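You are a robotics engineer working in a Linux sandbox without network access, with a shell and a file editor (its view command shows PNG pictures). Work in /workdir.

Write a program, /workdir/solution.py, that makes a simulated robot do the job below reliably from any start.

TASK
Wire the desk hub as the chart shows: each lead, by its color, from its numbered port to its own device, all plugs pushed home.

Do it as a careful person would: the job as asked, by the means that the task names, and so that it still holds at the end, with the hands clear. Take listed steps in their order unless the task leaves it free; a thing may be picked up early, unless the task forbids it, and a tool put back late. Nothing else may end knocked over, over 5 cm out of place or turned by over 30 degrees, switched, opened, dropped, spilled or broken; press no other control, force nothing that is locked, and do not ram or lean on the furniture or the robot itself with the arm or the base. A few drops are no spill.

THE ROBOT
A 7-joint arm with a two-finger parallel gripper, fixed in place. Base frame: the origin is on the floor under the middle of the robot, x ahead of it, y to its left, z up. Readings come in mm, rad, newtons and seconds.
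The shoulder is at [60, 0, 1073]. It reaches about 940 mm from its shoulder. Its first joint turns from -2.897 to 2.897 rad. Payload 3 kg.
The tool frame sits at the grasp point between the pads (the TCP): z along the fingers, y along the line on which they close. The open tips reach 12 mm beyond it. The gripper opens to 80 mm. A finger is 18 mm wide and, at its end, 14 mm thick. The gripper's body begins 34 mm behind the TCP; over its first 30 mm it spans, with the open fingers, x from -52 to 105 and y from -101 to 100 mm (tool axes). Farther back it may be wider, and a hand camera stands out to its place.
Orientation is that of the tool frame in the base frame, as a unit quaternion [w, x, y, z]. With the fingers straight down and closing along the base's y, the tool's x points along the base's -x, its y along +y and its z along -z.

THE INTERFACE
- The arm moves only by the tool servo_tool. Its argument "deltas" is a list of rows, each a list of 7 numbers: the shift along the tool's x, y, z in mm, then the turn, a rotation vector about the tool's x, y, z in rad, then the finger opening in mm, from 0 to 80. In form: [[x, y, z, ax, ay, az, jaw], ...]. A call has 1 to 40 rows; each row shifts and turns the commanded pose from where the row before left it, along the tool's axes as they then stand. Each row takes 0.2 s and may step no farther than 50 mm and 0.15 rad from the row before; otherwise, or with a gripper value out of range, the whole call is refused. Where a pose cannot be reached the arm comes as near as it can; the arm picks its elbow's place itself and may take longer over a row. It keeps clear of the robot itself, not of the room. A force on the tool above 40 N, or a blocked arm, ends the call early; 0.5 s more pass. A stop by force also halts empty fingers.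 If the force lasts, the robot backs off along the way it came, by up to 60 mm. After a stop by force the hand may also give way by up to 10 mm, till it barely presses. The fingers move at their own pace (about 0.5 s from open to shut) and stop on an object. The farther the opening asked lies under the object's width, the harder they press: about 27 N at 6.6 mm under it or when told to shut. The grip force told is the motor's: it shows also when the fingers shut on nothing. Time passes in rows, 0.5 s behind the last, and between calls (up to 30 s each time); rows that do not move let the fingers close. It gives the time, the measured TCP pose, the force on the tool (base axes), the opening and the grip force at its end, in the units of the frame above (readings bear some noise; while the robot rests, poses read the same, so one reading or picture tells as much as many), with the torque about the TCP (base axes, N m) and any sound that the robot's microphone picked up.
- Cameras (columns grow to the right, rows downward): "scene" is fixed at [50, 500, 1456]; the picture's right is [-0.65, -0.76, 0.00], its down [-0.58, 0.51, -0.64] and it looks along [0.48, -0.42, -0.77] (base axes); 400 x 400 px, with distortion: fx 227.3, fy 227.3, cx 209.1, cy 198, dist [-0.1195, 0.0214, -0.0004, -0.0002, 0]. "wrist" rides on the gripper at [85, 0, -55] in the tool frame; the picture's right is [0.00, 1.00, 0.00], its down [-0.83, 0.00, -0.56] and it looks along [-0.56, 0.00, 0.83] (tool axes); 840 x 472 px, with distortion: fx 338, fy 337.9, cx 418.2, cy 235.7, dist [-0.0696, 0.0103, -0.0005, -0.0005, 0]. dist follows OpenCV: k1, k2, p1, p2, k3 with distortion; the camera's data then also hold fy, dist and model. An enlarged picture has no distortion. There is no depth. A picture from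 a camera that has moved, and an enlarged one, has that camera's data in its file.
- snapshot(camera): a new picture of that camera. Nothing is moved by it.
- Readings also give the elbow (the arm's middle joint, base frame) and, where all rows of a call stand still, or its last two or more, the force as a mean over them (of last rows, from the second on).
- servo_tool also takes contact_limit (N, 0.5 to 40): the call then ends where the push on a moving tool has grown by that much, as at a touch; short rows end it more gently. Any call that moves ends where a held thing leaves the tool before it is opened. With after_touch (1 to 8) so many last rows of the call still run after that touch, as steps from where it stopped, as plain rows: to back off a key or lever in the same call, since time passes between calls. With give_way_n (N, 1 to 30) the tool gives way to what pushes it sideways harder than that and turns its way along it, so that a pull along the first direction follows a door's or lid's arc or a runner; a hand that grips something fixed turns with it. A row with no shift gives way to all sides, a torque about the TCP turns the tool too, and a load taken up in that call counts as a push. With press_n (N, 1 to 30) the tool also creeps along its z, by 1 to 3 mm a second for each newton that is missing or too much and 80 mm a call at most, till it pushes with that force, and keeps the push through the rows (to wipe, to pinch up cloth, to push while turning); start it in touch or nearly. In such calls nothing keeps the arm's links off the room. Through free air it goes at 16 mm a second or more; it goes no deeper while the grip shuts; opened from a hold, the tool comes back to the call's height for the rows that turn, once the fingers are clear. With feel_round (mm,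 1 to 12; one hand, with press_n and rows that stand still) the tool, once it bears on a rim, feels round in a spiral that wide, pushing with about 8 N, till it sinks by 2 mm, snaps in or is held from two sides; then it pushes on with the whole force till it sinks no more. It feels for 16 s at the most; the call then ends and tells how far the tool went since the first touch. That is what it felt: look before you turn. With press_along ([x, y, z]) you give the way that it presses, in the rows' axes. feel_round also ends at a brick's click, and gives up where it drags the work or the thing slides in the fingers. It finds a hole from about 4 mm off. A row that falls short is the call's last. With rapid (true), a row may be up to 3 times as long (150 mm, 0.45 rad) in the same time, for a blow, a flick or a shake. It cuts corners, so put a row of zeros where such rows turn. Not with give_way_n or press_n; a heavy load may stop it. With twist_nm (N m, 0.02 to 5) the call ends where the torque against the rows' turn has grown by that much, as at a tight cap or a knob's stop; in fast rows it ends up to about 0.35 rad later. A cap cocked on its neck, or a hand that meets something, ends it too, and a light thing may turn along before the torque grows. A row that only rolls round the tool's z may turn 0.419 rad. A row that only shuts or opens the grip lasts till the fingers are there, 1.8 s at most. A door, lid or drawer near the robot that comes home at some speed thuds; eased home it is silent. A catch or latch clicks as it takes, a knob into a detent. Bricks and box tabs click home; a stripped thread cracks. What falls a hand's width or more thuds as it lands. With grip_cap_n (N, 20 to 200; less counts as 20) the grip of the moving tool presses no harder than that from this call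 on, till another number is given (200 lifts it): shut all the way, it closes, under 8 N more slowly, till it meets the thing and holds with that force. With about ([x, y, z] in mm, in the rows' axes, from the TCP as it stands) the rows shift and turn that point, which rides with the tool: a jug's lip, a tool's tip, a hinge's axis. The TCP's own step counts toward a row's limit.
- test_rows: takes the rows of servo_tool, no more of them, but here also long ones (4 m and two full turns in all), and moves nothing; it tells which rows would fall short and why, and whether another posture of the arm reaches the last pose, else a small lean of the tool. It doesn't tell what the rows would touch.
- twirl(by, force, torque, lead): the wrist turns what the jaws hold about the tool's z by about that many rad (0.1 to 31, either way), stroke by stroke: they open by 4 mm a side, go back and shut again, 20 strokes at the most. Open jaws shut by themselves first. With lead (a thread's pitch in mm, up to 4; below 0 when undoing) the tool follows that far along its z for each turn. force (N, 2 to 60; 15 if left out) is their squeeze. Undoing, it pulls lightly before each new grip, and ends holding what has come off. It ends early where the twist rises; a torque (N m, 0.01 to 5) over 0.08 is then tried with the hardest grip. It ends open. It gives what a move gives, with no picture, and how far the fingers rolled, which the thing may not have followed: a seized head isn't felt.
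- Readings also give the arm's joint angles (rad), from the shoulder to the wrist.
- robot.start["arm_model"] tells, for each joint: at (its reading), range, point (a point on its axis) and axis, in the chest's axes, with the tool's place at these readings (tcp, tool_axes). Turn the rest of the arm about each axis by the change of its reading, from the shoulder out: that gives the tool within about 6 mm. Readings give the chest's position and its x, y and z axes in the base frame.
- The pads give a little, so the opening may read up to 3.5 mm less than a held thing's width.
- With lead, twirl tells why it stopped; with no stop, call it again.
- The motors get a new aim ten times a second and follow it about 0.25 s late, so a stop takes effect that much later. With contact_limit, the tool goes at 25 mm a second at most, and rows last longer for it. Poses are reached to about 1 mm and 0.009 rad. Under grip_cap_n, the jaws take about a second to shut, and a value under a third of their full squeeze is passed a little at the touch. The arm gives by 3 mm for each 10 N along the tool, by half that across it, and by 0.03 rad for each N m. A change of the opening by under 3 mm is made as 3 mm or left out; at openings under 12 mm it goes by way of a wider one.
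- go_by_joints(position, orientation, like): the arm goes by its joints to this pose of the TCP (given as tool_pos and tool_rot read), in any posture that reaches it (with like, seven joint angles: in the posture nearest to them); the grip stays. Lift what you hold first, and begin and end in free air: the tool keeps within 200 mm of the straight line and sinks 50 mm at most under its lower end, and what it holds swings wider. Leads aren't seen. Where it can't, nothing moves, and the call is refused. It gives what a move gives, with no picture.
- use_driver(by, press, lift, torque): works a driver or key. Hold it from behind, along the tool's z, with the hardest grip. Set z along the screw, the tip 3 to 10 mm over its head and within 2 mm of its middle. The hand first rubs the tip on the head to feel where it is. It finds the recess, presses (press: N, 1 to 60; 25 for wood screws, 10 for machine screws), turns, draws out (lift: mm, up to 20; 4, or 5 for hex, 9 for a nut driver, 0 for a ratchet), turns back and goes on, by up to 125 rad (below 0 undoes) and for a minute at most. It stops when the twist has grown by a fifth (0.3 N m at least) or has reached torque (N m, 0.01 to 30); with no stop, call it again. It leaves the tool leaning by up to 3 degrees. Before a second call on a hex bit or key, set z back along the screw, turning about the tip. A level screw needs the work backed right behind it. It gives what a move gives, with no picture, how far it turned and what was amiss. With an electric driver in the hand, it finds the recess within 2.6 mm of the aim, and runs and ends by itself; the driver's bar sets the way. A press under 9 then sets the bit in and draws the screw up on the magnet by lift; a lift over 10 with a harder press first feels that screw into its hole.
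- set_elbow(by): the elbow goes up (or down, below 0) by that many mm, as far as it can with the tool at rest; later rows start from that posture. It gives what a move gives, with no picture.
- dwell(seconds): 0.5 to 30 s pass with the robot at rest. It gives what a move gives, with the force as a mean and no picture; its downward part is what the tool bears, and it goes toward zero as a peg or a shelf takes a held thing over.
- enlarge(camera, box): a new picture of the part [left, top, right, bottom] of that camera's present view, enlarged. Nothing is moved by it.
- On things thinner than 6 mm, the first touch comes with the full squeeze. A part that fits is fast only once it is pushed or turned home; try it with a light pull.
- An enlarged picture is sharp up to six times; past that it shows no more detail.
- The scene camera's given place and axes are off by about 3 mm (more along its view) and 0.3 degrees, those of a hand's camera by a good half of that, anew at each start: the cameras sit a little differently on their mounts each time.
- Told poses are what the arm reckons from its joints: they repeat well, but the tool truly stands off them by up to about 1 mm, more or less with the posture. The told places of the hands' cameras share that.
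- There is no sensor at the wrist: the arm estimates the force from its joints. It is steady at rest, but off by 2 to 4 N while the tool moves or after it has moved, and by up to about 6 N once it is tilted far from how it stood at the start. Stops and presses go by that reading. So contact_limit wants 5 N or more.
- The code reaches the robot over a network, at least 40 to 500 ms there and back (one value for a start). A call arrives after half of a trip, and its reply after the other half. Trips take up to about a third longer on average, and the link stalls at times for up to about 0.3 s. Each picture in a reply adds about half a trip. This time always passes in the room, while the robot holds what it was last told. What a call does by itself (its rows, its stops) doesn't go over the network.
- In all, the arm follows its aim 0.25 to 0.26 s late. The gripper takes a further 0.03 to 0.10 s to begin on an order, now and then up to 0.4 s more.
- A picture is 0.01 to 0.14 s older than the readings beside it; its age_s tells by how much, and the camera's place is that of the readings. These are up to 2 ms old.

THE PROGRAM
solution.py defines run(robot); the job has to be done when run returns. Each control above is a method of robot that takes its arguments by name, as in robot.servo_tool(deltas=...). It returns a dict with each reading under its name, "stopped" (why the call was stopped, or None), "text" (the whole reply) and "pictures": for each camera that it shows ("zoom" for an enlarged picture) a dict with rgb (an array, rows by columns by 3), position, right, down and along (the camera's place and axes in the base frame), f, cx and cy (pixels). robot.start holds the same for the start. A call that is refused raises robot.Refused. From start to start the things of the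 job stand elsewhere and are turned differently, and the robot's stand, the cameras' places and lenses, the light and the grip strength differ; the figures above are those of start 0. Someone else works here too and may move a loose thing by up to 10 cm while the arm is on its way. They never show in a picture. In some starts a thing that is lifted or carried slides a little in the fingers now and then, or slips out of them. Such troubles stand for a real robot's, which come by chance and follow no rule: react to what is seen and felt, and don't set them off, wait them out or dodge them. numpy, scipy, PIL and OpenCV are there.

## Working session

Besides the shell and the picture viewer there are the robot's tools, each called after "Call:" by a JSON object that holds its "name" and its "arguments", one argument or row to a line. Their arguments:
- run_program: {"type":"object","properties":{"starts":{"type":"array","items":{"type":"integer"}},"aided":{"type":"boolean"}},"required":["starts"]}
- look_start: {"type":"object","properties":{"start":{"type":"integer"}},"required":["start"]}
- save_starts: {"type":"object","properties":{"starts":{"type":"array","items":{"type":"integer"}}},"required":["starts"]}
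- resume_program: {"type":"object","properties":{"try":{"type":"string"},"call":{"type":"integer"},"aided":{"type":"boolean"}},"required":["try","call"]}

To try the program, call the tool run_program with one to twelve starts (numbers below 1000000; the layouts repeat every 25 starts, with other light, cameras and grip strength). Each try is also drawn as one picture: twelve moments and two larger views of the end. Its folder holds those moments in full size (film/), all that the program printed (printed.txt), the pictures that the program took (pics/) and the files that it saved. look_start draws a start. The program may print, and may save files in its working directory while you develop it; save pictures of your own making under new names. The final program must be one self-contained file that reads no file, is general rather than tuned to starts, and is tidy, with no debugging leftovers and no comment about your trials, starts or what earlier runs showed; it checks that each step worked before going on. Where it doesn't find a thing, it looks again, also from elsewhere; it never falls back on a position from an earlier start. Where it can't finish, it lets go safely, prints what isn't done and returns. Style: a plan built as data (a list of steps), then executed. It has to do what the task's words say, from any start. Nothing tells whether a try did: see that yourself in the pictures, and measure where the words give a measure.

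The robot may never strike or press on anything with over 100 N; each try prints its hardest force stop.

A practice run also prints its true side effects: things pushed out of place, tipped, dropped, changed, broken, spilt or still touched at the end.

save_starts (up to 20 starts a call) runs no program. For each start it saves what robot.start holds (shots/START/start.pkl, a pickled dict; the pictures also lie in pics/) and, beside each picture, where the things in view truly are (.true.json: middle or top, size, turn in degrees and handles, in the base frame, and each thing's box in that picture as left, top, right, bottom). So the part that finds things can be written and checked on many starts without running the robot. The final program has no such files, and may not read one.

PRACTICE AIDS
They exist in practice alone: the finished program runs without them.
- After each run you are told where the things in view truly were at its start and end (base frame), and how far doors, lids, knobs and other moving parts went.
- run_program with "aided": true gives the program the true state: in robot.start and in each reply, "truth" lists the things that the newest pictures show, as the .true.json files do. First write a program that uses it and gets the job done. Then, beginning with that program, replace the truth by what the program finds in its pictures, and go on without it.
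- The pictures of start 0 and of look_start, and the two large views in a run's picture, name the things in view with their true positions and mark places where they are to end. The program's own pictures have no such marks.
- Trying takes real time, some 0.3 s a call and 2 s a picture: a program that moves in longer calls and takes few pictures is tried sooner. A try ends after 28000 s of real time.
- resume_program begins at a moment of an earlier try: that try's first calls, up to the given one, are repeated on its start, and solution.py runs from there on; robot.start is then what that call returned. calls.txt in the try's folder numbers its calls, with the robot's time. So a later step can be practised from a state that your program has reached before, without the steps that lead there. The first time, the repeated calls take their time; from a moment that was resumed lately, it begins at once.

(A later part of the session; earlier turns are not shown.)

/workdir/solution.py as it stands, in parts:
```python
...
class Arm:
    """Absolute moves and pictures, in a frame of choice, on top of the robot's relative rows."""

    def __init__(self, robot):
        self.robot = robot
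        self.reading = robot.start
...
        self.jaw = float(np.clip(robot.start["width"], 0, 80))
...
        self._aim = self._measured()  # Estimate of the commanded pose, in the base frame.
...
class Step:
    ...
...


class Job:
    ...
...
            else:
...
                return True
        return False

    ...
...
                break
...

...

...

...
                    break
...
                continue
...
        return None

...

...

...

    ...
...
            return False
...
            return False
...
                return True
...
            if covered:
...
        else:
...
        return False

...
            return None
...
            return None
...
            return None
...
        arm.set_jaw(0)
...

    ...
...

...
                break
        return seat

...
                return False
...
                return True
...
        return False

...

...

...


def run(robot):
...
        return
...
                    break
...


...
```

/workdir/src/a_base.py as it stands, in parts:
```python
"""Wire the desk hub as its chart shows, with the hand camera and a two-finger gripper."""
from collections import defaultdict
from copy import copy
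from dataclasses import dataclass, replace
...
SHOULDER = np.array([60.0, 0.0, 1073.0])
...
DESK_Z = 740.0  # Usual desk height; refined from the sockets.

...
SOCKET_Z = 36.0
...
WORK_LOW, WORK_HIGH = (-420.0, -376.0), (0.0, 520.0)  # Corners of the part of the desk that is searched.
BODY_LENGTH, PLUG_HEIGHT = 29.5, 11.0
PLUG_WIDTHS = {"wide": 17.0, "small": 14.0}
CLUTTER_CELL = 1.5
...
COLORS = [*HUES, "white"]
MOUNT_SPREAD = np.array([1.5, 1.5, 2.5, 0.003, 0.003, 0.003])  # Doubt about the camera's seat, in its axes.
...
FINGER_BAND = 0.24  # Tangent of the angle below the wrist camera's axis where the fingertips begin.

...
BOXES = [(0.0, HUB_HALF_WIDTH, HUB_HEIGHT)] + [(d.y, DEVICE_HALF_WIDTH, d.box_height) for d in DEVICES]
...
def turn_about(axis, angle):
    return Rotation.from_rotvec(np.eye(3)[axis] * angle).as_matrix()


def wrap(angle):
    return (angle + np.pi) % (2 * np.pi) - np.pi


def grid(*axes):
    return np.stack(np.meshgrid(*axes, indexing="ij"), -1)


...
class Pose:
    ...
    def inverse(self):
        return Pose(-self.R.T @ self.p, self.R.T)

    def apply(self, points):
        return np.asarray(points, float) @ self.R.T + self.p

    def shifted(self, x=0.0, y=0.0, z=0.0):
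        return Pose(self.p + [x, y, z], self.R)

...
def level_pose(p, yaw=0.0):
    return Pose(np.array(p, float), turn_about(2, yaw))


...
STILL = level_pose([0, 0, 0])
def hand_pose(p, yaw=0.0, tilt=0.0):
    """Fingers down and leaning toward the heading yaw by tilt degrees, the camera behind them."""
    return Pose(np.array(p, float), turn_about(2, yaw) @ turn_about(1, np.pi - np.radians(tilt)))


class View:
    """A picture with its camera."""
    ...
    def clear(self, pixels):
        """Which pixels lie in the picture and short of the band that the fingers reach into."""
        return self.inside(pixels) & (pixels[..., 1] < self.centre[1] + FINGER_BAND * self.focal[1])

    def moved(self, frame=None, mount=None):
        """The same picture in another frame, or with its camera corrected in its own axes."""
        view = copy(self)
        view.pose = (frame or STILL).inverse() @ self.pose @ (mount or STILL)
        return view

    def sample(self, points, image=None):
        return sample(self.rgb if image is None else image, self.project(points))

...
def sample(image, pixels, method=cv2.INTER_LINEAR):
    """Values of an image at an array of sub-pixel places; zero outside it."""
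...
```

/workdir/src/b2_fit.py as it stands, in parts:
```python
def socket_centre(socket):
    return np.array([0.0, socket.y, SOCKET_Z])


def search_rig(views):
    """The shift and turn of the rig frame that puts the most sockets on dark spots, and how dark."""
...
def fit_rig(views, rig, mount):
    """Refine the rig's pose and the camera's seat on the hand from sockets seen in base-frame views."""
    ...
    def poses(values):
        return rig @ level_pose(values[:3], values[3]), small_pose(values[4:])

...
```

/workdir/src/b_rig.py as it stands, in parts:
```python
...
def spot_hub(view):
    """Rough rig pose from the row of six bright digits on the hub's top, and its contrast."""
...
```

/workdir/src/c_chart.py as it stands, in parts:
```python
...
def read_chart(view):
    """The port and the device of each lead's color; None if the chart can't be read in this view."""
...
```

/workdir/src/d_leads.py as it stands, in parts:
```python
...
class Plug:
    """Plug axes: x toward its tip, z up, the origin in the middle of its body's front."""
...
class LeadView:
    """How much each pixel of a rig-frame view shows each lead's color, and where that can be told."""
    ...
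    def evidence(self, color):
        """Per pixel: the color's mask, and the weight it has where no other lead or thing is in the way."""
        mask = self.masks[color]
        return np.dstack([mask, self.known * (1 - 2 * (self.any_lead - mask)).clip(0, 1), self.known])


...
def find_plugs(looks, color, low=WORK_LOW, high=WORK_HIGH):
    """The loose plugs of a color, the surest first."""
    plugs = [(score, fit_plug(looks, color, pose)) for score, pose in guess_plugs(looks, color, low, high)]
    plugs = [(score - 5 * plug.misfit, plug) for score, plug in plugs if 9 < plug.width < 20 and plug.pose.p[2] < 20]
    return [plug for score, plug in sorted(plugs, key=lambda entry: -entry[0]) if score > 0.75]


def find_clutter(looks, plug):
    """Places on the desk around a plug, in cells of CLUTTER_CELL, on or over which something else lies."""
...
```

```bash
cd /workdir && cat > src/e_arm.py <<'E'


# ---------------------------------------------------------------- the arm


def between(a, b, share):
    spin = Rotation.from_matrix(b.R @ a.R.T).as_rotvec()
    return Pose(a.p + share * (b.p - a.p), Rotation.from_rotvec(share * spin).as_matrix() @ a.R)


def apart(a, b):
    """Distance and angle between two poses."""
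    return np.linalg.norm(a.p - b.p), Rotation.from_matrix(a.R @ b.R.T).magnitude()


class Arm:
    """Absolute moves and pictures, in a frame of choice, on top of the robot's relative rows."""

    def __init__(self, robot):
        self.robot = robot
        self.reading = robot.start
        self.frame, self.mount = STILL, STILL
        self.jaw = float(np.clip(robot.start["width"], 0, 80))
        self.sounds = []
        self._aim = self._measured()  # Estimate of the commanded pose, in the base frame.

    def _measured(self):
        w, x, y, z = self.reading["tool_rot"]
        return Pose(np.array(self.reading["tool_pos"], float), Rotation.from_quat([x, y, z, w]).as_matrix())

    @property
    def pose(self):
        return self.frame.inverse() @ self._measured()

    @property
    def aim(self):
        return self.frame.inverse() @ self._aim

    @property
    def force(self):
        return self.frame.R.T @ np.array(self.reading["force"], float)

    @property
    def width(self):
        return self.reading["width"]

    def stretch(self, pose):
        """How far the wrist would be from the shoulder."""
        along, *across = ((self.frame @ pose).inverse().apply(SHOULDER) + [0, 0, WRIST_BACK])[::-1]
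        return np.hypot(along, np.hypot(*across) - WRIST_ASIDE)

    def _take(self, reading):
        self.reading = reading
        if reading.get("heard"):
            self.sounds.append(str(reading["heard"]))
        if reading["stopped"]:
            self._aim = self._measured()
        return not reading["stopped"]

    def push(self, *poses, step=30.0, **options):
        """Command a path once, in rows of at most step mm; False if it was stopped."""
        rows = []
        for pose in poses:
            start, goal = self._aim, self.frame @ pose
            distance, angle = apart(start, goal)
            count = int(max(distance / step, angle / 0.1)) + 1
            for i in range(count):
                row = between(start, goal, i / count).inverse() @ between(start, goal, (i + 1) / count)
                rows.append([*row.p, *Rotation.from_matrix(row.R).as_rotvec(), self.jaw])
            self._aim = goal
        rows = np.array(rows).tolist()
        return all(self._take(self.robot.servo_tool(deltas=rows[i:i + 40], **options)) for i in range(0, len(rows), 40))

    def move(self, *poses, within=3.0, **options):
        """Follow a free path; True if the tool ends within so many mm of its last pose."""
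        for path in (poses, poses[-1:], poses[-1:]):
            if not self.push(*path, **options):
                return False
            distance, angle = apart(self.pose, poses[-1])
            self._aim = between(self._aim, self._measured(), 1.0 if distance > 1.6 or angle > 0.02 else 0.4)
            if distance <= within and angle <= 0.03:
                return True
        return False

    def travel(self, pose):
        """Go through free air with the elbow up, in hops short enough to stay near the straight line."""
        start, goal = self._measured(), self.frame @ pose
        distance, angle = apart(start, goal)
        count = int(max(distance / 240, angle / 1.0)) + 1
        for i in range(count):
            hop = between(start, goal, (i + 1) / count)
            azimuth = np.arctan2(*(hop.p - SHOULDER)[1::-1])
            like = [azimuth, 0.3, 0.0, 2.2, 0.0, 0.7, np.clip(wrap(azimuth - hop.yaw + 0.75) - 0.75, -3.5, 2.0)]
            x, y, z, w = Rotation.from_matrix(hop.R).as_quat()
            try:
                self._take(self.robot.go_by_joints(position=hop.p.tolist(), orientation=[w, x, y, z], like=like))
                self._aim = self._measured()
            except self.robot.Refused:
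                self.move(self.frame.inverse() @ hop)
        return apart(self.pose, pose)[0] < 5

    def feel_round(self, force):
        """Press toward the faces and feel for a hole."""
        along = (self.aim.R.T @ [1, 0, 0]).tolist()
        self._take(self.robot.servo_tool(deltas=[[0, 0, 0, 0, 0, 0, self.jaw]] * 5, press_n=force, press_along=along,
                                         feel_round=4.5))

    def set_jaw(self, opening):
        self.jaw = float(opening)
        self.push(self.aim)

    def picture(self, box=None):
        """A base-frame view of the wrist camera, enlarged if a box is given."""
        if box is None:
            return View(self.robot.snapshot(camera="wrist")["pictures"]["wrist"])
        return View(self.robot.enlarge(camera="wrist", box=box)["pictures"]["zoom"])

    def look(self, box=None):
        return self.picture(box).moved(self.frame, self.mount)
E
cat > src/f_grip.py <<'E'


# ---------------------------------------------------------------- choosing a grip


@dataclass(frozen=True)
class Hold:
    """Where the TCP is in a plug's axes: so far behind its front, so far above its axis, tilted by degrees."""
    back: float
    above: float
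    tilt: float
    yaw: float = 0.0

    @property
    def hand(self):
        return hand_pose([-self.back, 0, self.above], self.yaw, self.tilt)


@dataclass(frozen=True)
class Grip:
    hold: Hold
    opening: float
    final: bool  # Fit to plug in with, not only to pull the plug clear.


def deepest(tilt):
    """The TCP's height with the fingertips just over the desk."""
    return 12 * np.cos(np.radians(tilt)) + 9 * np.sin(np.radians(tilt)) + 0.9


def hand_points(opening):
    """Points all over the outside of the hand, in tool axes."""
    parts = [grid([-20, 20], np.linspace(-101, 101, 21), [-34, -50, -66, -82]),
             grid([-52, -40, -27], [-17, 0, 17], [-45, -57, -70, -82]),
             grid([-44, 44], [-44, 0, 44], [-108, -135, -160]),
             grid([77, 95, 107], [-12, 12], [-48, -77])]
    for z, outer in ((12, 14), (2, 14), (-8, 15), (-16, 24), (-24, 34), (-32, 42)):
        parts.append(grid([-9, 0, 9], np.outer([-1, 1], opening / 2 + np.linspace(0, outer, 3)).ravel(), [z]))
    return np.vstack([part.reshape(-1, 3) for part in parts])


def clearance(hand, opening, seated):
    """The hand's least distance from the boxes and from the plugs that sit in these sockets."""
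    x, y, z = hand.apply(hand_points(opening)).T
    gaps = [np.max([-x, np.abs(y - middle) - half, z - height], 0) for middle, half, height in BOXES]
    gaps += [np.max([-x - 45, np.abs(y - s.y) - PLUG_WIDTHS[s.end] / 2, z - SOCKET_Z - 6], 0) + 2 for s in seated]
    return np.min(gaps)


def choose_grip(arm, plug, socket, clutter, seated, tried):
    """The least hindered grip on a loose plug, or None if the hand can't get at it."""
    width, level = PLUG_WIDTHS[socket.end], level_pose([*plug.pose.p[:2], PLUG_HEIGHT / 2], plug.pose.yaw)
    options = []
    for back, tilt, gap in product((17, 20, 24, 27), (12, 20, 25, 29), (5, 9, 14)):
        hold = Hold(back, deepest(tilt) - PLUG_HEIGHT / 2, tilt)
        if clearance(level_pose(socket_centre(socket)) @ hold.hand, width, []) >= 3:
            options.append((abs(back - 20) / 5 + abs(tilt - 20) / 8 + (14 - gap) / 6, Grip(hold, width + gap, True)))
    for back, tilt, gap, yaw in product((6, 12, 18, 24, 44, 52), (8, 20, 29), (5, 12), (0, -12, 12, -25, 25, 180)):
        hold = Hold(back, deepest(tilt) - PLUG_HEIGHT / 2, tilt, np.radians(yaw))
        skew = abs(np.sin(hold.yaw))
        opening = (width if back < 40 else 10) + gap + 18 * skew
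        options.append((7 + 3 * (back > 40) + tilt / 10 + 6 * skew + 3 * (yaw == 180) + (12 - gap) / 6,
                        Grip(hold, opening, False)))
    best = (np.inf, None)
    for cost, grip in options:
        hand = level @ grip.hold.hand
        if clearance(hand, grip.opening, seated) < 4 or arm.stretch(hand) > MOST_STRETCH or abs(hand.yaw) > 2.0:
            continue
        ahead = 12 * np.sin(np.radians(grip.hold.tilt))
        x, y, _ = np.abs(level_pose(hand.p, hand.yaw).inverse().apply(clutter) - [ahead - 1, 0, 0]).T
        y = y[x < 11] - grip.opening / 2
        under, pinched = ((y >= -1) & (y < 15)).sum(), (y < -1).sum()
        cost += (under * (0.7 + grip.hold.tilt / 40) + 3 * pinched) * CLUTTER_CELL ** 2 / 10
        cost += sum(4 + 6 * (old.hold == grip.hold) for old in tried if abs(old.hold.back - grip.hold.back) < 8)
        best = min(best, (cost, grip), key=lambda entry: entry[0])
    choose_grip.cost = best[0]
    return best[1]


def is_covered(plug, clutter):
    x, y, _ = plug.pose.inverse().apply(clutter).T
    return ((x > -BODY_LENGTH + 5) & (x < 8) & (np.abs(y) < plug.width / 2 - 2)).sum() > 3


def free_place(plug, clutter):
    """A level pose near a plug, away from the faces and the desk's edge, with room for the fingers."""
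    yaw = plug.pose.yaw - np.clip(plug.pose.yaw, -1.2, 1.2) * 0.7
    best = (np.inf, None)
    for dx, dy in product(range(-80, 30, 10), range(-70, 80, 10)):
        place = level_pose([plug.pose.p[0] + dx, plug.pose.p[1] + dy, PLUG_HEIGHT / 2], yaw)
        x, y, _ = np.abs(place.inverse().apply(clutter) - [-12, 0, 0]).T
        cost = (((x < 24) & (y < 30)).sum() + 0.2 * ((x < 36) & (y < 40)).sum()) * CLUTTER_CELL ** 2 / 10
        cost += abs(np.hypot(dx, dy) - 35) / 12 + max(place.p[0] + 70, 0) / 2 + max(WORK_LOW[1] + 55 - place.p[1], 0) / 2
        best = min(best, (cost, place), key=lambda entry: entry[0])
    return best[1]
E
cat > src/g_job.py <<'E'


# ---------------------------------------------------------------- the job


@dataclass(frozen=True)
class Step:
    color: str
    socket: Socket

    def __str__(self):
        return f"{self.color} lead into {self.socket.name}"


class Job:
    def __init__(self, robot):
        self.arm = Arm(robot)
        self.places = {}  # Where each loose plug, by color and end, was last seen.
        self.seated = set()  # Steps that are done.
        self.tried = defaultdict(list)  # Grips of each step that came to nothing.

    # Getting to know the desk.

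    def find_rig(self):
        """Look around for the hub, then measure the row of sockets; True once the arm works in rig axes."""
        arm = self.arm
        start = np.arctan2(*(arm.pose.p - SHOULDER)[1::-1])
        for turn in (None, 20, -25, 50, -60, 80, -90):
            if turn is None:
                view = View(arm.robot.start["pictures"]["wrist"])
            else:
                azimuth = np.clip(start + np.radians(turn) * (1 if start >= 0 else -1), -2.3, 2.3)
                arm.frame = STILL
                arm.travel(hand_pose(SHOULDER + [400 * np.cos(azimuth), 400 * np.sin(azimuth), -10], azimuth, 10))
                view = arm.picture()
            contrast, rough = spot_hub(view)
            if contrast > 0.18 and self.measure_rig(rough):
                return True
        return False

    def measure_rig(self, rough):
        arm = self.arm
        arm.frame = rough
        stations = [(-150, 0, 240, 0, 20), (-110, 230, 140, 0, 20), (-110, 110, 140, -35, 20), (-110, 0, 140, 0, 20),
                    (-110, -110, 140, 35, 20), (-110, -230, 140, 0, 20)]
        views = []
        for x, y, z, yaw, tilt in stations:
            arm.travel(hand_pose([x, y, z], np.radians(yaw), tilt))
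            views.append(arm.picture())
        shift, darkness = search_rig([view.moved(rough) for view in views[1::2]])
        if darkness < 0.25:
            return False
        arm.frame = rough @ shift
        for _ in range(2):
            arm.frame, arm.mount, seen = fit_rig(views, arm.frame, arm.mount)
        return len(seen) >= 10

    def read_wiring(self):
        for x, y, z, tilt in ((-190, 0, 330, 40), (-130, 50, 330, 42), (-130, -50, 300, 45), (-220, 0, 360, 35)):
            self.arm.travel(hand_pose([x, y, z], 0, tilt))
            wiring = read_chart(self.arm.look())
            if wiring:
                return wiring
        return None

    def look_from(self, x, y, z, target_x):
        """A view of the desk from about this place of the TCP, moved into the arm's range if need be."""
        arm = self.arm
        outward = np.r_[(arm.frame.R.T @ (arm.frame.apply([x, y, z]) - SHOULDER))[:2], 0]
        for shift in sorted(range(-300, 200, 10), key=abs):
            place = [x, y, z] + shift * outward / np.linalg.norm(outward)
            tilt = np.clip(np.degrees(np.arctan2(target_x - place[0] + 85, z + 55)) - 30, 0, 25)
            station = hand_pose(place, 0, tilt)
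            if LEAST_STRETCH < arm.stretch(station) < MOST_STRETCH - 20:
                break
        arm.travel(station)
        return LeadView(arm.look())

    def survey(self, rows=(-170,)):
        """Look over the whole desk and note where the loose plugs are."""
        if self.arm.jaw < 70:
            self.arm.set_jaw(80)
        lanes, looks = np.linspace(-340, 380, 6)[::-1 if self.arm.pose.p[1] > 0 else 1], []
        for i, x in enumerate(rows):
            looks += [self.look_from(x, y, 230, x + 30) for y in lanes[::-1 if i % 2 else 1]]
        for color in COLORS:
            self.note_plugs(looks, color, WORK_LOW, WORK_HIGH)

    def note_plugs(self, looks, color, low, high):
        """Find a lead's loose plugs, tell them apart, and return them by end."""
        loose = [end for end in PLUG_WIDTHS if not any((s.color, s.socket.end) == (color, end) for s in self.seated)]
        plugs = find_plugs(looks, color, low, high)[:len(loose)] if loose else []
        misses = np.array([[(plug.width + 0.6 - PLUG_WIDTHS[end]) ** 2 for end in loose] for plug in plugs])
        found = {loose[j]: plugs[i] for i, j in zip(*linear_sum_assignment(misses))} if plugs else {}
        self.places.update({(color, end): plug.pose.p for end, plug in found.items()})
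        return found

    def locate(self, step):
        """Look closely at a step's plug; returns it with the clutter around it, or None."""
        key, surveys = (step.color, step.socket.end), [(-170,), (-60, -170, -280)]
        for _ in range(5):
            if key not in self.places:
                if not surveys:
                    break
                self.survey(surveys.pop(0))
                continue
            x, y, _ = place = self.places.pop(key)
            sides = (75, 0, -75) if self.arm.pose.p[1] > y else (-75, 0, 75)
            looks = [self.look_from(min(x - (55 if side else 5), -10), y + side, 150, x - 10) for side in sides]
            low, high = np.maximum(place[:2] - 180, WORK_LOW), np.minimum(place[:2] + 180, WORK_HIGH)
            plug = self.note_plugs(looks, step.color, low, high).get(step.socket.end)
            if plug and np.linalg.norm(plug.pose.p - place) < 45:
                return plug, find_clutter(looks, plug)
        return None

    def make_plan(self, wiring):
        """Leads that lie near the faces go first, before cords hang over them; of each, the shorter carry first."""
        def carry(step):
            return np.linalg.norm(self.places.get((step.color, step.socket.end), np.zeros(3)) - socket_centre(step.socket))

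        def depth(color):
            return min(-self.places.get((color, end), np.zeros(3))[0] for end in PLUG_WIDTHS)

        return [step for color in sorted(wiring, key=depth)
                for step in sorted((Step(color, socket) for socket in wiring[color]), key=carry)]

    # Handling a plug.

    def connect(self, step):
        """One attempt at a step: take the plug and push it home, or else pull it to a better place."""
        arm, found = self.arm, self.locate(step)
        if not found:
            return False
        plug, clutter = found
        grip = choose_grip(arm, plug, step.socket, clutter, [s.socket for s in self.seated], self.tried[step])
        if not grip:
            return False
        hold = self.take(plug, grip)
        width, covered = PLUG_WIDTHS[step.socket.end], is_covered(plug, clutter)
        gripped = hold is not None and abs(arm.width + 0.8 - width) < 0.9
        if gripped and grip.final and hold.above < grip.hold.above + 2 and not covered:
            if self.plug_in(step, hold):
                self.seated.add(step)
                self.places.pop((step.color, step.socket.end), None)
                self.let_go(width + 5)
                return True
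            self.lay_down(step, hold, level_pose([-110, step.socket.y, PLUG_HEIGHT / 2]))
        elif gripped or (hold is not None and not grip.final and 2 < arm.width < grip.opening - 2):
            if covered:
                arm.push(arm.aim.shifted(*(level_pose([0, 0, 0], plug.pose.yaw).apply([-42, 0, 1.5]))), step=8)
            self.lay_down(step, hold, free_place(plug, clutter))
            self.tried[step].clear()
        else:
            self.tried[step].append(grip)
            self.let_go(grip.opening)
        return False

    def take(self, plug, grip):
        """Lower the fingers round a plug and shut them; returns the hold, or None if the plug isn't there."""
        arm = self.arm
        level = level_pose([*plug.pose.p[:2], PLUG_HEIGHT / 2], plug.pose.yaw)
        hand = level @ grip.hold.hand
        arm.travel(hand.shifted(z=130))
        arm.jaw = grip.opening
        if not arm.move(hand.shifted(z=65)):
            return None
        top = plug.pose.apply(grid(np.linspace(-BODY_LENGTH + 4, -4, 6), [-3, 0, 3], [5]))
        look = LeadView(arm.look())
        mask, weight, _ = look.view.sample(top, look.evidence(plug.color)).T
        if (weight * (1 - mask)).mean() > 0.4 or not arm.move(hand.shifted(z=14), step=15, within=1.2):
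            return None
        arm.push(hand, step=2, contact_limit=6)
        lacking = arm.pose.p[2] - hand.p[2]
        if lacking > 7.5:
            return None
        if arm.reading["stopped"] or lacking > 1.5:
            arm.push(Pose(np.r_[hand.p[:2], arm.pose.p[2] + 0.8], hand.R))
        arm.set_jaw(0)
        x, _, z = level.inverse().apply(arm.pose.p)
        return replace(grip.hold, back=-x, above=z)

    def lay_down(self, step, hold, place):
        arm, hand = self.arm, place @ hold.hand
        height = max(arm.pose.p[2], hand.p[2] + 14)
        arm.move(arm.aim.shifted(z=height - arm.aim.p[2]), hand.shifted(z=height - hand.p[2]), hand.shifted(z=14), step=12)
        arm.push(hand.shifted(z=0.5), step=3, contact_limit=6)
        self.places[step.color, step.socket.end] = place.p
        self.let_go(max(arm.width + 8, 14))

    def let_go(self, opening):
        """Open the fingers and draw the hand up and away from the faces."""
        arm = self.arm
        arm.set_jaw(max(opening, arm.width))
        up = arm.aim.shifted(x=-8, z=30)
        arm.move(up, step=10)
        arm.move(Pose(np.array([min(up.p[0] - 20, -70), up.p[1], 150]), up.R))
        arm.set_jaw(80)

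    def seat_pose(self, socket, hold):
        """A plug's pose in a socket. A round plug is rolled about its axis where that brings it within reach."""
        for roll in range(0, 31, 2) if socket.size[0] == socket.size[1] else [0]:
            seat = Pose(socket_centre(socket), turn_about(0, np.sign(socket.y) * np.radians(roll)))
            if self.arm.stretch(seat.shifted(x=3) @ hold.hand) < MOST_STRETCH:
                break
        return seat

    def plug_in(self, step, hold):
        """Carry the held plug to its socket and push it home; True once it has snapped in."""
        arm, socket = self.arm, step.socket
        seat = self.seat_pose(socket, hold)
        lifted = arm.aim.shifted(z=12)
        away = Pose(np.array([min(lifted.p[0], -95), lifted.p[1], 64]), lifted.R)
        arm.move(lifted, away, seat.shifted(x=-70, z=18) @ hold.hand, step=20)
        for attempt in range(3):
            arm.move(seat.shifted(x=-33, z=18) @ hold.hand, seat.shifted(x=-33, z=-7) @ hold.hand, step=12)
            if abs(arm.width + 0.8 - PLUG_WIDTHS[socket.end]) > 1.2:
                return False
            arm.look(HAND_BOX)
            arm.move(seat.shifted(x=-socket.tip - 3) @ hold.hand, step=8, within=0.7)
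            if self.push_home(seat @ hold.hand):
                return True
            arm.push(Pose(arm.aim.p - [25, 0, 0], arm.aim.R), step=4)
        arm.move(seat.shifted(x=-70, z=18) @ hold.hand, step=12)
        return False

    def push_home(self, home):
        """Push straight; if the plug doesn't snap in, feel for the socket and push again."""
        arm = self.arm
        heard = len(arm.sounds)

        def snapped():
            return "snap" in " ".join(arm.sounds[heard:]).split("pop")[-1]

        arm.push(home.shifted(x=5), step=2, contact_limit=26)
        if not snapped():
            arm.feel_round(24)
        if not snapped():
            arm.push(Pose(np.r_[home.p[0] + 7, arm.pose.p[1:]], home.R), step=2, contact_limit=30)
        if snapped() and arm.force[0] < -7:
            arm.push(arm.aim.shifted(x=0.17 * (arm.force[0] + 5)))
        return snapped()


def run(robot):
    job = Job(robot)
    wiring = job.find_rig() and job.read_wiring()
    if not wiring:
        print("Not done: the hub or its chart was not found; no lead is plugged in.")
        return
    job.survey()
    plan = job.make_plan(wiring)
    for _ in range(3):
        for step in plan:
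            for _ in range(3):
                if step in job.seated or job.connect(step):
                    break
    missing = [str(step) for step in plan if step not in job.seated]
    print("Not done: " + "; ".join(missing) if missing else "All six leads are plugged in.")
E
python3 - <<'E'
s=open('/workdir/src/a_base.py').read()
s=s.replace("from copy import copy","from collections import defaultdict\nfrom copy import copy")
s=s.replace("DESK_Z = 740.0","WRIST_BACK, WRIST_ASIDE = 207.0, 88.0  # The wrist's centre, behind the TCP and off the tool's axis.\nLEAST_STRETCH, MOST_STRETCH = 270.0, 692.0  # Its usable distance from the shoulder.\nDESK_Z = 740.0")
s=s.replace("FINGER_BAND = 0.24","HAND_BOX = [290, 235, 550, 400]  # The part of the wrist picture that shows a held plug.\nFINGER_BAND = 0.24")
open('/workdir/src/a_base.py','w').write(s)
E
cat > src/z_dev.py <<'E'


# ================= development logging (not part of the final program)
import pickle, time, traceback
_run = run


def run(robot):
    out = open('log.txt', 'w'); data = []; st = dict(n=0, job=None, truth={})
    np.set_printoptions(precision=1, suppress=True, linewidth=250)
    def P(*a): print(*a, file=out); out.flush()
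    def fmt(v):
        if isinstance(v, Pose): return f'{v.p}@{np.degrees(v.yaw):.0f}'
        if isinstance(v, Plug): return f'Plug({v.color} {fmt(v.pose)} w{v.width:.1f} m{v.misfit:.3f} roll{np.degrees(np.arcsin(v.pose.R[2,1])):.0f} pitch{np.degrees(np.arcsin(v.pose.R[2,0])):.0f})'
        if isinstance(v, Hold): return f'Hold(b{v.back:.1f} a{v.above:.1f} t{v.tilt:.1f} y{np.degrees(v.yaw):.0f})'
        if isinstance(v, Grip): return f'Grip({fmt(v.hold)} o{v.opening:.0f} {"final" if v.final else "drag"})'
        if isinstance(v, Step): return str(v)
        if isinstance(v, Socket): return v.name
        if isinstance(v, np.ndarray): return str(v) if v.size < 7 else f'arr{v.shape}'
        if isinstance(v, (list, tuple)): return '[' + ' '.join(fmt(x) for x in v[:12]) + ']'
        if isinstance(v, dict): return '{' + ' '.join(f'{k}:{fmt(x)}' for k, x in v.items()) + '}'
        if isinstance(v, (LeadView, View)): return f'v{getattr(getattr(v, "view", v), "n", "")}'
        if isinstance(v, (Job, Arm)): return ''
        if isinstance(v, (float, np.floating)): return f'{v:.2f}'
        return str(v)
    class Proxy:
        def __getattr__(self, name):
            f = getattr(robot, name)
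            if name in ('start', 'Refused'): return f
            def call(**kw):
                try: r = f(**kw)
                except robot.Refused as e:
                    P('      REFUSED', name, e); raise
                st['n'] += 1; arm = st['job'].arm
                for t in r.get('truth') or []: st['truth'][t['name']] = (st['n'], t)
                if 'tool_pos' in r:
                    F = arm.frame.R.T @ r['force']; p = arm.frame.inverse().apply(r['tool_pos'])
                    opts = {k: v for k, v in kw.items() if k in ('contact_limit', 'feel_round', 'press_n')}
                    q = np.array(r['joint angles'])
                    if name != 'go_by_joints' or r['stopped'] or r.get('heard') or abs(q[2]) > .8:
                        P(f"      #{st['n']} t{r['clock']:.0f} {name[:5]} p{p} F{F} w{r['width']} {opts or ''} {r.get('heard') or ''} {(r['stopped'] or '')[:110]}", f'q{q}' if abs(q[2]) > .8 else '')
                elif 'pictures' in r:
                    data.append(dict(n=st['n'], kind=name, frame=(arm.frame.p, arm.frame.R), mount=(arm.mount.p, arm.mount.R), tool=(arm.pose.p, arm.pose.R), width=arm.width, truth=r.get('truth'), ctx=dict(st.get('ctx', {}))))
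                return r
            return call
    def wrap_fn(owner, name):
        f = getattr(owner, name) if owner else globals()[name]
        def g(*a, **k):
            loud = name in LOUD
            if loud: P(f'{"" if name == "connect" else "  "}> #{st["n"]} {name}', fmt(a))
            if name == 'plug_in': st['ctx'] = dict(color=a[1].color, socket=a[1].socket.name, hold=(a[2].back, a[2].above, a[2].tilt))
            r = f(*a, **k)
            extra = f'cost {choose_grip_raw.cost:.1f}' if name == 'choose_grip' and hasattr(choose_grip_raw, 'cost') else ''
            P(f'  < #{st["n"]} {name}', fmt(a[1:3]) if name in ('note_plugs',) else '', '->', fmt(r), extra)
            if name == 'measure_rig': P('  rig', fmt(a[0].arm.frame), 'mount', a[0].arm.mount.p)
            if name == 'locate' and r:
                nm = f'{a[1].color} {a[1].socket.end} plug'
                if nm in st['truth']:
                    n, t = st['truth'][nm]; fr = a[0].arm.frame
                    P(f'    truth #{n} in plug axes', r[0].pose.inverse().apply(fr.inverse().apply(t['centre'])), 'dyaw', round(np.degrees(wrap(np.radians(t.get('yaw', 0) + 90) - fr.yaw - r[0].pose.yaw)), 1), 'tilt', t.get('tilt'))
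                data.append(dict(n=st['n'], kind='locate', color=a[1].color, plug=(r[0].pose.p, r[0].pose.R, r[0].width), clutter=r[1].astype(np.float32)))
            return r
        if owner: setattr(owner, name, g)
        else: globals()[name] = g
    LOUD = ('connect', 'plug_in', 'lay_down', 'survey')
    choose_grip_raw = choose_grip
    for name in ('find_rig', 'measure_rig', 'read_wiring', 'survey', 'note_plugs', 'locate', 'make_plan', 'connect', 'take', 'lay_down', 'plug_in', 'push_home', 'seat_pose', 'check_plugs', 'line_up', 'reseat'):
        if hasattr(Job, name): wrap_fn(Job, name)
    for name in ('choose_grip', 'is_covered', 'measure_hold', 'spot_hub', 'search_rig'):
        if name in globals(): wrap_fn(None, name)
    init = Job.__init__
    def init2(self, r): init(self, r); st['job'] = self
    Job.__init__ = init2
    pic = Arm.picture
    def pic2(self, box=None):
        v = pic(self, box); v.n = st['n']; return v
    Arm.picture = pic2
    t0 = time.process_time()
    try: _run(Proxy())
    except Exception:
        P(traceback.format_exc()); print('CRASH', traceback.format_exc()[-400:])
    finally:
        P('cpu', time.process_time() - t0, 'sounds', st['job'].arm.sounds); pickle.dump(data, open('log.pkl', 'wb'))
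E
sed -i '/choose_grip.cost = best/d' src/f_grip.py
cat > build.sh <<'E'
#!/bin/bash
# build.sh [final]
cd /workdir; cat src/a_base.py src/b_rig.py src/b2_fit.py src/c_chart.py src/d_leads.py $(ls src/d2_*.py 2>/dev/null) src/e_arm.py src/f_grip.py src/g_job.py > solution.py
[ "$1" = final ] || cat src/z_dev.py >> solution.py
python3 -c "import ast;ast.parse(open('solution.py').read())" && wc -l solution.py
E
chmod +x build.sh; ./build.sh
```

```text
1039 solution.py
```

Call:
{"name": "run_program", "arguments": {
  "starts": [0,17],
  "aided": true
}}

```text
start 0: the program ran to its end; ended at 1123 s after 965 calls; force stops 1, the hardest at 54 N; side effects: none; picture: runs/010_start0/film.png
truly, at the start (base frame, mm): red lead middle [448.0, 278.0, 743.0]; red wide plug middle [567.0, 308.0, 745.0], turned -63.0 degrees; red small plug middle [538.0, 361.0, 745.0], turned -63.0 degrees; yellow lead middle [272.0, 464.0, 742.0]; yellow wide plug middle [396.0, 464.0, 745.0], turned -76.0 degrees; yellow small plug middle [380.0, 522.0, 745.0], turned -76.0 degrees; white lead middle [370.0, 258.0, 743.0]; white wide plug middle [459.0, 344.0, 746.0], turned -32.0 degrees; white small plug middle [408.0, 376.0, 745.0], turned -32.0 degrees; green lead middle [700.0, 22.0, 742.0]; green wide plug middle [800.0, 102.0, 745.0], turned -81.0 degrees; green small plug middle [808.0, 42.0, 745.0], turned -81.0 degrees; orange lead middle [615.0, 176.0, 742.0]; orange wide plug middle [647.0, 295.0, 745.0], turned -29.0 degrees; orange small plug middle [699.0, 265.0, 745.0], turned -29.0 degrees; blue lead middle [616.0, 36.0, 742.0]
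truly, at the end (base frame, mm): red lead middle [374.0, 449.0, 755.0]; red wide plug middle [443.0, 338.0, 753.0], turned -22.0 degrees; red small plug middle [396.0, 578.0, 775.0], turned -39.0 degrees; yellow lead middle [448.0, 332.0, 750.0]; yellow wide plug middle [624.0, 352.0, 776.0], turned -47.0 degrees; yellow small plug middle [358.0, 470.0, 748.0], turned 17.0 degrees; white lead middle [307.0, 469.0, 743.0]; white wide plug middle [426.0, 443.0, 745.0], turned -49.0 degrees; white small plug middle [415.0, 519.0, 745.0], turned -91.0 degrees; green lead middle [639.0, 210.0, 764.0]; green wide plug middle [649.0, 326.0, 775.0], turned -41.0 degrees; green small plug middle [752.0, 222.0, 776.0], turned -45.0 degrees; orange lead middle [705.0, 173.0, 761.0]; orange wide plug middle [696.0, 280.0, 775.0], turned -47.0 degrees; orange small plug middle [815.0, 160.0, 776.0], turned -46.0 degrees; blue lead middle [714.0, 135.0, 757.0]
Not done: white lead into LIGHT; white lead into port 2

start 17: the program ran to its end; ended at 1319 s after 1054 calls; force stops 0; side effects: none; picture: runs/010_start17/film.png
truly, at the start (base frame, mm): red lead middle [308.0, 414.0, 744.0]; red wide plug middle [297.0, 539.0, 745.0], turned 15.0 degrees; yellow lead middle [-6.0, 488.0, 742.0]; white lead middle [50.0, 494.0, 744.0]; green lead middle [554.0, 390.0, 742.0]; green wide plug middle [579.0, 511.0, 745.0], turned -26.0 degrees; green small plug middle [632.0, 483.0, 745.0], turned -26.0 degrees; orange lead middle [389.0, 504.0, 746.0]; orange wide plug middle [338.0, 613.0, 745.0], turned 12.0 degrees; orange small plug middle [397.0, 625.0, 745.0], turned 12.0 degrees; blue lead middle [386.0, 398.0, 742.0]; blue wide plug middle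 [435.0, 511.0, 745.0], turned -37.0 degrees; blue small plug middle [483.0, 475.0, 745.0], turned -37.0 degrees
truly, at the end (base frame, mm): red lead middle [109.0, 544.0, 764.0]; red wide plug middle [226.0, 640.0, 775.0], turned 2.0 degrees; red small plug middle [-31.0, 639.0, 776.0], turned 0.0 degrees; yellow lead middle [218.0, 534.0, 756.0]; yellow wide plug middle [293.0, 640.0, 776.0], turned -1.0 degrees; yellow small plug middle [111.0, 416.0, 747.0], turned 96.0 degrees; white lead middle [170.0, 541.0, 760.0]; white wide plug middle [259.0, 640.0, 776.0], turned 180.0 degrees; green lead middle [513.0, 434.0, 762.0]; green wide plug middle [540.0, 275.0, 683.0], turned 22.0 degrees; green small plug middle [475.0, 639.0, 775.0], turned 0.0 degrees; orange lead middle [378.0, 525.0, 747.0]; orange wide plug middle [397.0, 639.0, 775.0], turned 4.0 degrees; orange small plug middle [345.0, 620.0, 746.0], turned 24.0 degrees; blue lead middle [504.0, 554.0, 763.0]; blue wide plug middle [362.0, 640.0, 775.0], turned 1.0 degrees
Not done: orange lead into VIDEO; green lead into port 4
```

```bash
cd /workdir; grep -v '^      #' runs/010_start0/log.txt | grep -v note_plugs | cut -c1-190 | head -150; tail -1 runs/010_start0/log.txt
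```

```text
  < #0 spot_hub  -> [0.09 [ 527.5 -321.5  740. ]@-6] 
  < #2 spot_hub  -> [0.06 [ 467.5 -386.5  740. ]@-6] 
  < #5 spot_hub  -> [0.27 [646.3 352.  740. ]@44] 
  < #18 search_rig  -> [[ 0. -2.  0.]@1 0.40] 
  < #18 measure_rig  -> True 
  rig [646.1 350.3 740.1]@45 mount [ 0.4 -0.6 -1.3]
  < #18 find_rig  -> True 
  < #21 read_wiring  -> {red:[port 1 DRIVE] orange:[port 6 VIDEO] yellow:[port 3 CARDS] green:[port 4 MIC] blue:[port 5 FAN] white:[port 2 LIGHT]} 
  > #21 survey []
  < #34 survey  -> None 
  < #34 make_plan  -> [orange lead into port 6 orange lead into VIDEO yellow lead into CARDS yellow lead into port 3 red lead into port 1 red lead into DRIVE green lead into MIC green lead i
> #34 connect [ orange lead into port 6]
  < #41 locate  -> [Plug(orange [-24.9 -34.3   6.3]@16 w17.0 m0.004 roll1 pitch0) arr(2044, 3)] 
    truth #41 in plug axes [-14.6  -1.4  -1.4] dyaw -0.3 tilt 90
  < #41 choose_grip  -> Grip(Hold(b20.0 a9.8 t20.0 y0) o31 final) 
  < #47 take  -> Hold(b20.0 a9.3 t20.0 y0) 
  < #47 is_covered  -> False 
  > #47 plug_in [ orange lead into port 6 Hold(b20.0 a9.3 t20.0 y0)]
  < #47 seat_pose  -> [  0. -85.  36.]@-0 
  < #53 push_home  -> True 
  < #53 plug_in  -> True 
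  < #57 connect  -> True 
> #57 connect [ orange lead into VIDEO]
  < #63 locate  -> [Plug(orange [ -6.5 -90.7   6.4]@18 w15.3 m0.077 roll4 pitch5) arr(1398, 3)] 
    truth #63 in plug axes [-17.8  -1.6   0. ] dyaw -2.2 tilt 90
  < #63 choose_grip  -> Grip(Hold(b52.0 a8.5 t8.0 y0) o15 drag) 
  < #71 take  -> Hold(b52.2 a12.4 t8.0 y0) 
  < #71 is_covered  -> False 
  < #75 connect  -> False 
> #75 connect [ orange lead into VIDEO]
  < #81 locate  -> [Plug(orange [ -7.2 -88.2   8.5]@30 w15.9 m0.092 roll1 pitch7) arr(1499, 3)] 
    truth #81 in plug axes [-18.4  -1.4  -1.5] dyaw -2.3 tilt 90
  < #81 choose_grip  -> Grip(Hold(b52.0 a8.5 t8.0 y-12) o19 drag) 
  < #87 take  -> Hold(b52.5 a7.5 t8.0 y-12) 
  < #87 is_covered  -> False 
  > #87 lay_down [ orange lead into VIDEO Hold(b52.5 a7.5 t8.0 y-12) [-77.2 -28.2   5.5]@9]
  < #93 lay_down  -> None 
  < #93 connect  -> False 
> #93 connect [ orange lead into VIDEO]
  < #99 locate  -> [Plug(orange [-73.6 -44.7   5.4]@5 w14.9 m0.055 roll0 pitch-2) arr(2677, 3)] 
    truth #99 in plug axes [-15.8  -0.8  -1. ] dyaw 3.2 tilt 90
  < #99 choose_grip  -> Grip(Hold(b20.0 a9.0 t12.0 y0) o23 final) 
  < #105 take  -> Hold(b20.1 a9.0 t12.0 y0) 
  < #105 is_covered  -> False 
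  < #109 connect  -> False 
> #109 connect [ yellow lead into CARDS]
  < #116 locate  -> [Plug(yellow [-53.4 301.9   5.7]@-30 w14.1 m0.004 roll5 pitch-2) arr(1038, 3)] 
    truth #116 in plug axes [-15.6  -0.3  -1.2] dyaw -0.6 tilt 90
  < #116 choose_grip  -> Grip(Hold(b20.0 a9.8 t20.0 y0) o28 final) 
  < #122 take  -> Hold(b20.4 a10.2 t20.0 y0) 
  < #122 is_covered  -> False 
  > #122 plug_in [ yellow lead into CARDS Hold(b20.4 a10.2 t20.0 y0)]
  < #122 seat_pose  -> [  0. 253.  36.]@-0 
  < #128 push_home  -> True 
  < #128 plug_in  -> True 
  < #132 connect  -> True 
> #132 connect [ yellow lead into port 3]
  < #138 locate  -> [Plug(yellow [-68.1 253.9   5.2]@22 w17.4 m0.045 roll1 pitch0) arr(1852, 3)] 
    truth #138 in plug axes [-15.5  -1.6  -0.2] dyaw -1.2 tilt 90
  < #138 choose_grip  -> Grip(Hold(b52.0 a8.5 t8.0 y0) o22 drag) 
  < #144 take  -> Hold(b51.3 a8.7 t8.0 y0) 
  < #144 is_covered  -> False 
  > #144 lay_down [ yellow lead into port 3 Hold(b51.3 a8.7 t8.0 y0) [-78.1 213.9   5.5]@7]
  < #150 lay_down  -> None 
  < #150 connect  -> False 
> #150 connect [ yellow lead into port 3]
  < #156 locate  -> [Plug(yellow [-71.5 207.3   6.4]@1 w16.7 m0.003 roll3 pitch-0) arr(2380, 3)] 
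    truth #156 in plug axes [-13.8  -0.9  -1.5] dyaw -0.0 tilt 90
  < #156 choose_grip  -> Grip(Hold(b20.0 a9.8 t20.0 y0) o31 final) 
  < #162 take  -> Hold(b20.0 a9.7 t20.0 y0) 
  < #162 is_covered  -> False 
  > #162 plug_in [ yellow lead into port 3 Hold(b20.0 a9.7 t20.0 y0)]
  < #162 seat_pose  -> [ 0. 17. 36.]@-0 
  < #168 push_home  -> True 
  < #168 plug_in  -> True 
  < #172 connect  -> True 
> #172 connect [ red lead into port 1]
  < #178 locate  -> [Plug(red [-72.   22.5   5. ]@-17 w16.4 m0.006 roll-0 pitch-1) arr(3468, 3)] 
    truth #178 in plug axes [-14.3  -0.9  -0.4] dyaw -0.5 tilt 90
  < #178 choose_grip  -> Grip(Hold(b52.0 a8.5 t8.0 y0) o15 drag) 
  < #185 take  -> Hold(b52.9 a8.6 t8.0 y0) 
  < #185 is_covered  -> True 
  > #186 lay_down [ red lead into port 1 Hold(b52.9 a8.6 t8.0 y0) [-152.    52.5    5.5]@-5]
  < #192 lay_down  -> None 
  < #192 connect  -> False 
> #192 connect [ red lead into port 1]
  < #198 locate  -> [Plug(red [-143.5   46.4    5.8]@1 w16.4 m0.003 roll3 pitch-1) arr(5108, 3)] 
    truth #198 in plug axes [-13.8  -1.1  -1.2] dyaw -0.1 tilt 90
  < #198 choose_grip  -> Grip(Hold(b20.0 a9.8 t20.0 y0) o31 final) 
  < #204 take  -> Hold(b19.3 a9.1 t20.0 y0) 
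  < #204 is_covered  -> False 
  > #204 plug_in [ red lead into port 1 Hold(b19.3 a9.1 t20.0 y0)]
  < #204 seat_pose  -> [ 0. 85. 36.]@-0 
  < #210 push_home  -> True 
  < #210 plug_in  -> True 
  < #214 connect  -> True 
> #214 connect [ red lead into DRIVE]
  < #220 locate  -> [Plug(red [-54.4  79.8   6.8]@-18 w14.0 m0.057 roll2 pitch-1) arr(2798, 3)] 
    truth #220 in plug axes [-15.1  -0.7  -2.1] dyaw -0.6 tilt 90
  < #220 choose_grip  -> Grip(Hold(b20.0 a10.3 t29.0 y0) o28 final) 
  < #226 take  -> Hold(b20.1 a10.2 t29.0 y0) 
  < #226 is_covered  -> False 
  > #226 plug_in [ red lead into DRIVE Hold(b20.1 a10.2 t29.0 y0)]
  < #226 seat_pose  -> [  0. 341.  36.]@-0 
  < #232 push_home  -> True 
  < #232 plug_in  -> True 
  < #236 connect  -> True 
> #236 connect [ green lead into MIC]
  < #244 locate  -> [Plug(green [ -89.  -341.2    3.2]@-37 w12.8 m0.003 roll-2 pitch0) arr(1623, 3)] 
    truth #244 in plug axes [-16.6  -1.6   1.6] dyaw 0.6 tilt 90
  < #244 choose_grip  -> Grip(Hold(b20.0 a9.8 t20.0 y0) o28 final) 
  < #250 take  -> Hold(b20.0 a9.8 t20.0 y0) 
  < #250 is_covered  -> False 
  > #250 plug_in [ green lead into MIC Hold(b20.0 a9.8 t20.0 y0)]
  < #250 seat_pose  -> [   0. -165.   36.]@-0 
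  < #257 push_home  -> True 
  < #257 plug_in  -> True 
  < #261 connect  -> True 
> #261 connect [ green lead into port 4]
  < #267 locate  -> [Plug(green [ -55.  -295.1    4.5]@-35 w16.2 m0.006 roll-3 pitch0) arr(1352, 3)] 
    truth #267 in plug axes [-15.1  -0.9   0.3] dyaw 0.6 tilt 90
  < #267 choose_grip  -> Grip(Hold(b20.0 a9.8 t20.0 y0) o31 final) 
  < #273 take  -> Hold(b19.3 a9.5 t20.0 y0) 
  < #273 is_covered  -> False 
  > #273 plug_in [ green lead into port 4 Hold(b19.3 a9.5 t20.0 y0)]
  < #273 seat_pose  -> [  0. -17.  36.]@-0 
  < #279 push_home  -> True 
  < #279 plug_in  -> True 
  < #283 connect  -> True 
> #283 connect [ blue lead into FAN]
  < #289 locate  -> [Plug(blue [-106.8 -231.     5.7]@-9 w13.3 m0.003 roll-2 pitch-2) arr(1126, 3)] 
    truth #111 in plug axes [-16.   -3.7  -1.5] dyaw 9.1 tilt 90
  < #289 choose_grip  -> Grip(Hold(b27.0 a10.3 t29.0 y0) o28 final) 
  < #295 take  -> Hold(b26.6 a10.8 t29.0 y0) 
  < #295 is_covered  -> False 
  > #295 plug_in [ blue lead into FAN Hold(b26.6 a10.8 t29.0 y0)]
  < #295 seat_pose  -> [   0. -341.   36.]@-0 
  < #301 push_home  -> True 
  < #301 plug_in  -> True 
  < #305 connect  -> True 
> #305 connect [ blue lead into port 5]
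  < #311 locate  -> [Plug(blue [-108.1 -164.3    5.4]@34 w16.4 m0.004 roll2 pitch-0) arr(2639, 3)] 
    truth #239 in plug axes [-16.5   2.6  -0.7] dyaw -34.0 tilt 90
  < #311 choose_grip  -> Grip(Hold(b20.0 a9.8 t20.0 y0) o31 final) 
  < #317 take  -> Hold(b19.8 a10.4 t20.0 y0) 
  < #317 is_covered  -> False 
  > #317 plug_in [ blue lead into port 5 Hold(b19.8 a10.4 t20.0 y0)]
  < #317 seat_pose  -> [  0. -51.  36.]@-0 
  < #323 push_home  -> True 
  < #323 plug_in  -> True 
cpu 79.113004873 sounds ['snap', 'snap', 'snap', 'snap', 'pop', 'snap', 'snap', 'snap', 'snap', 'snap', 'snap', 'pop']
```

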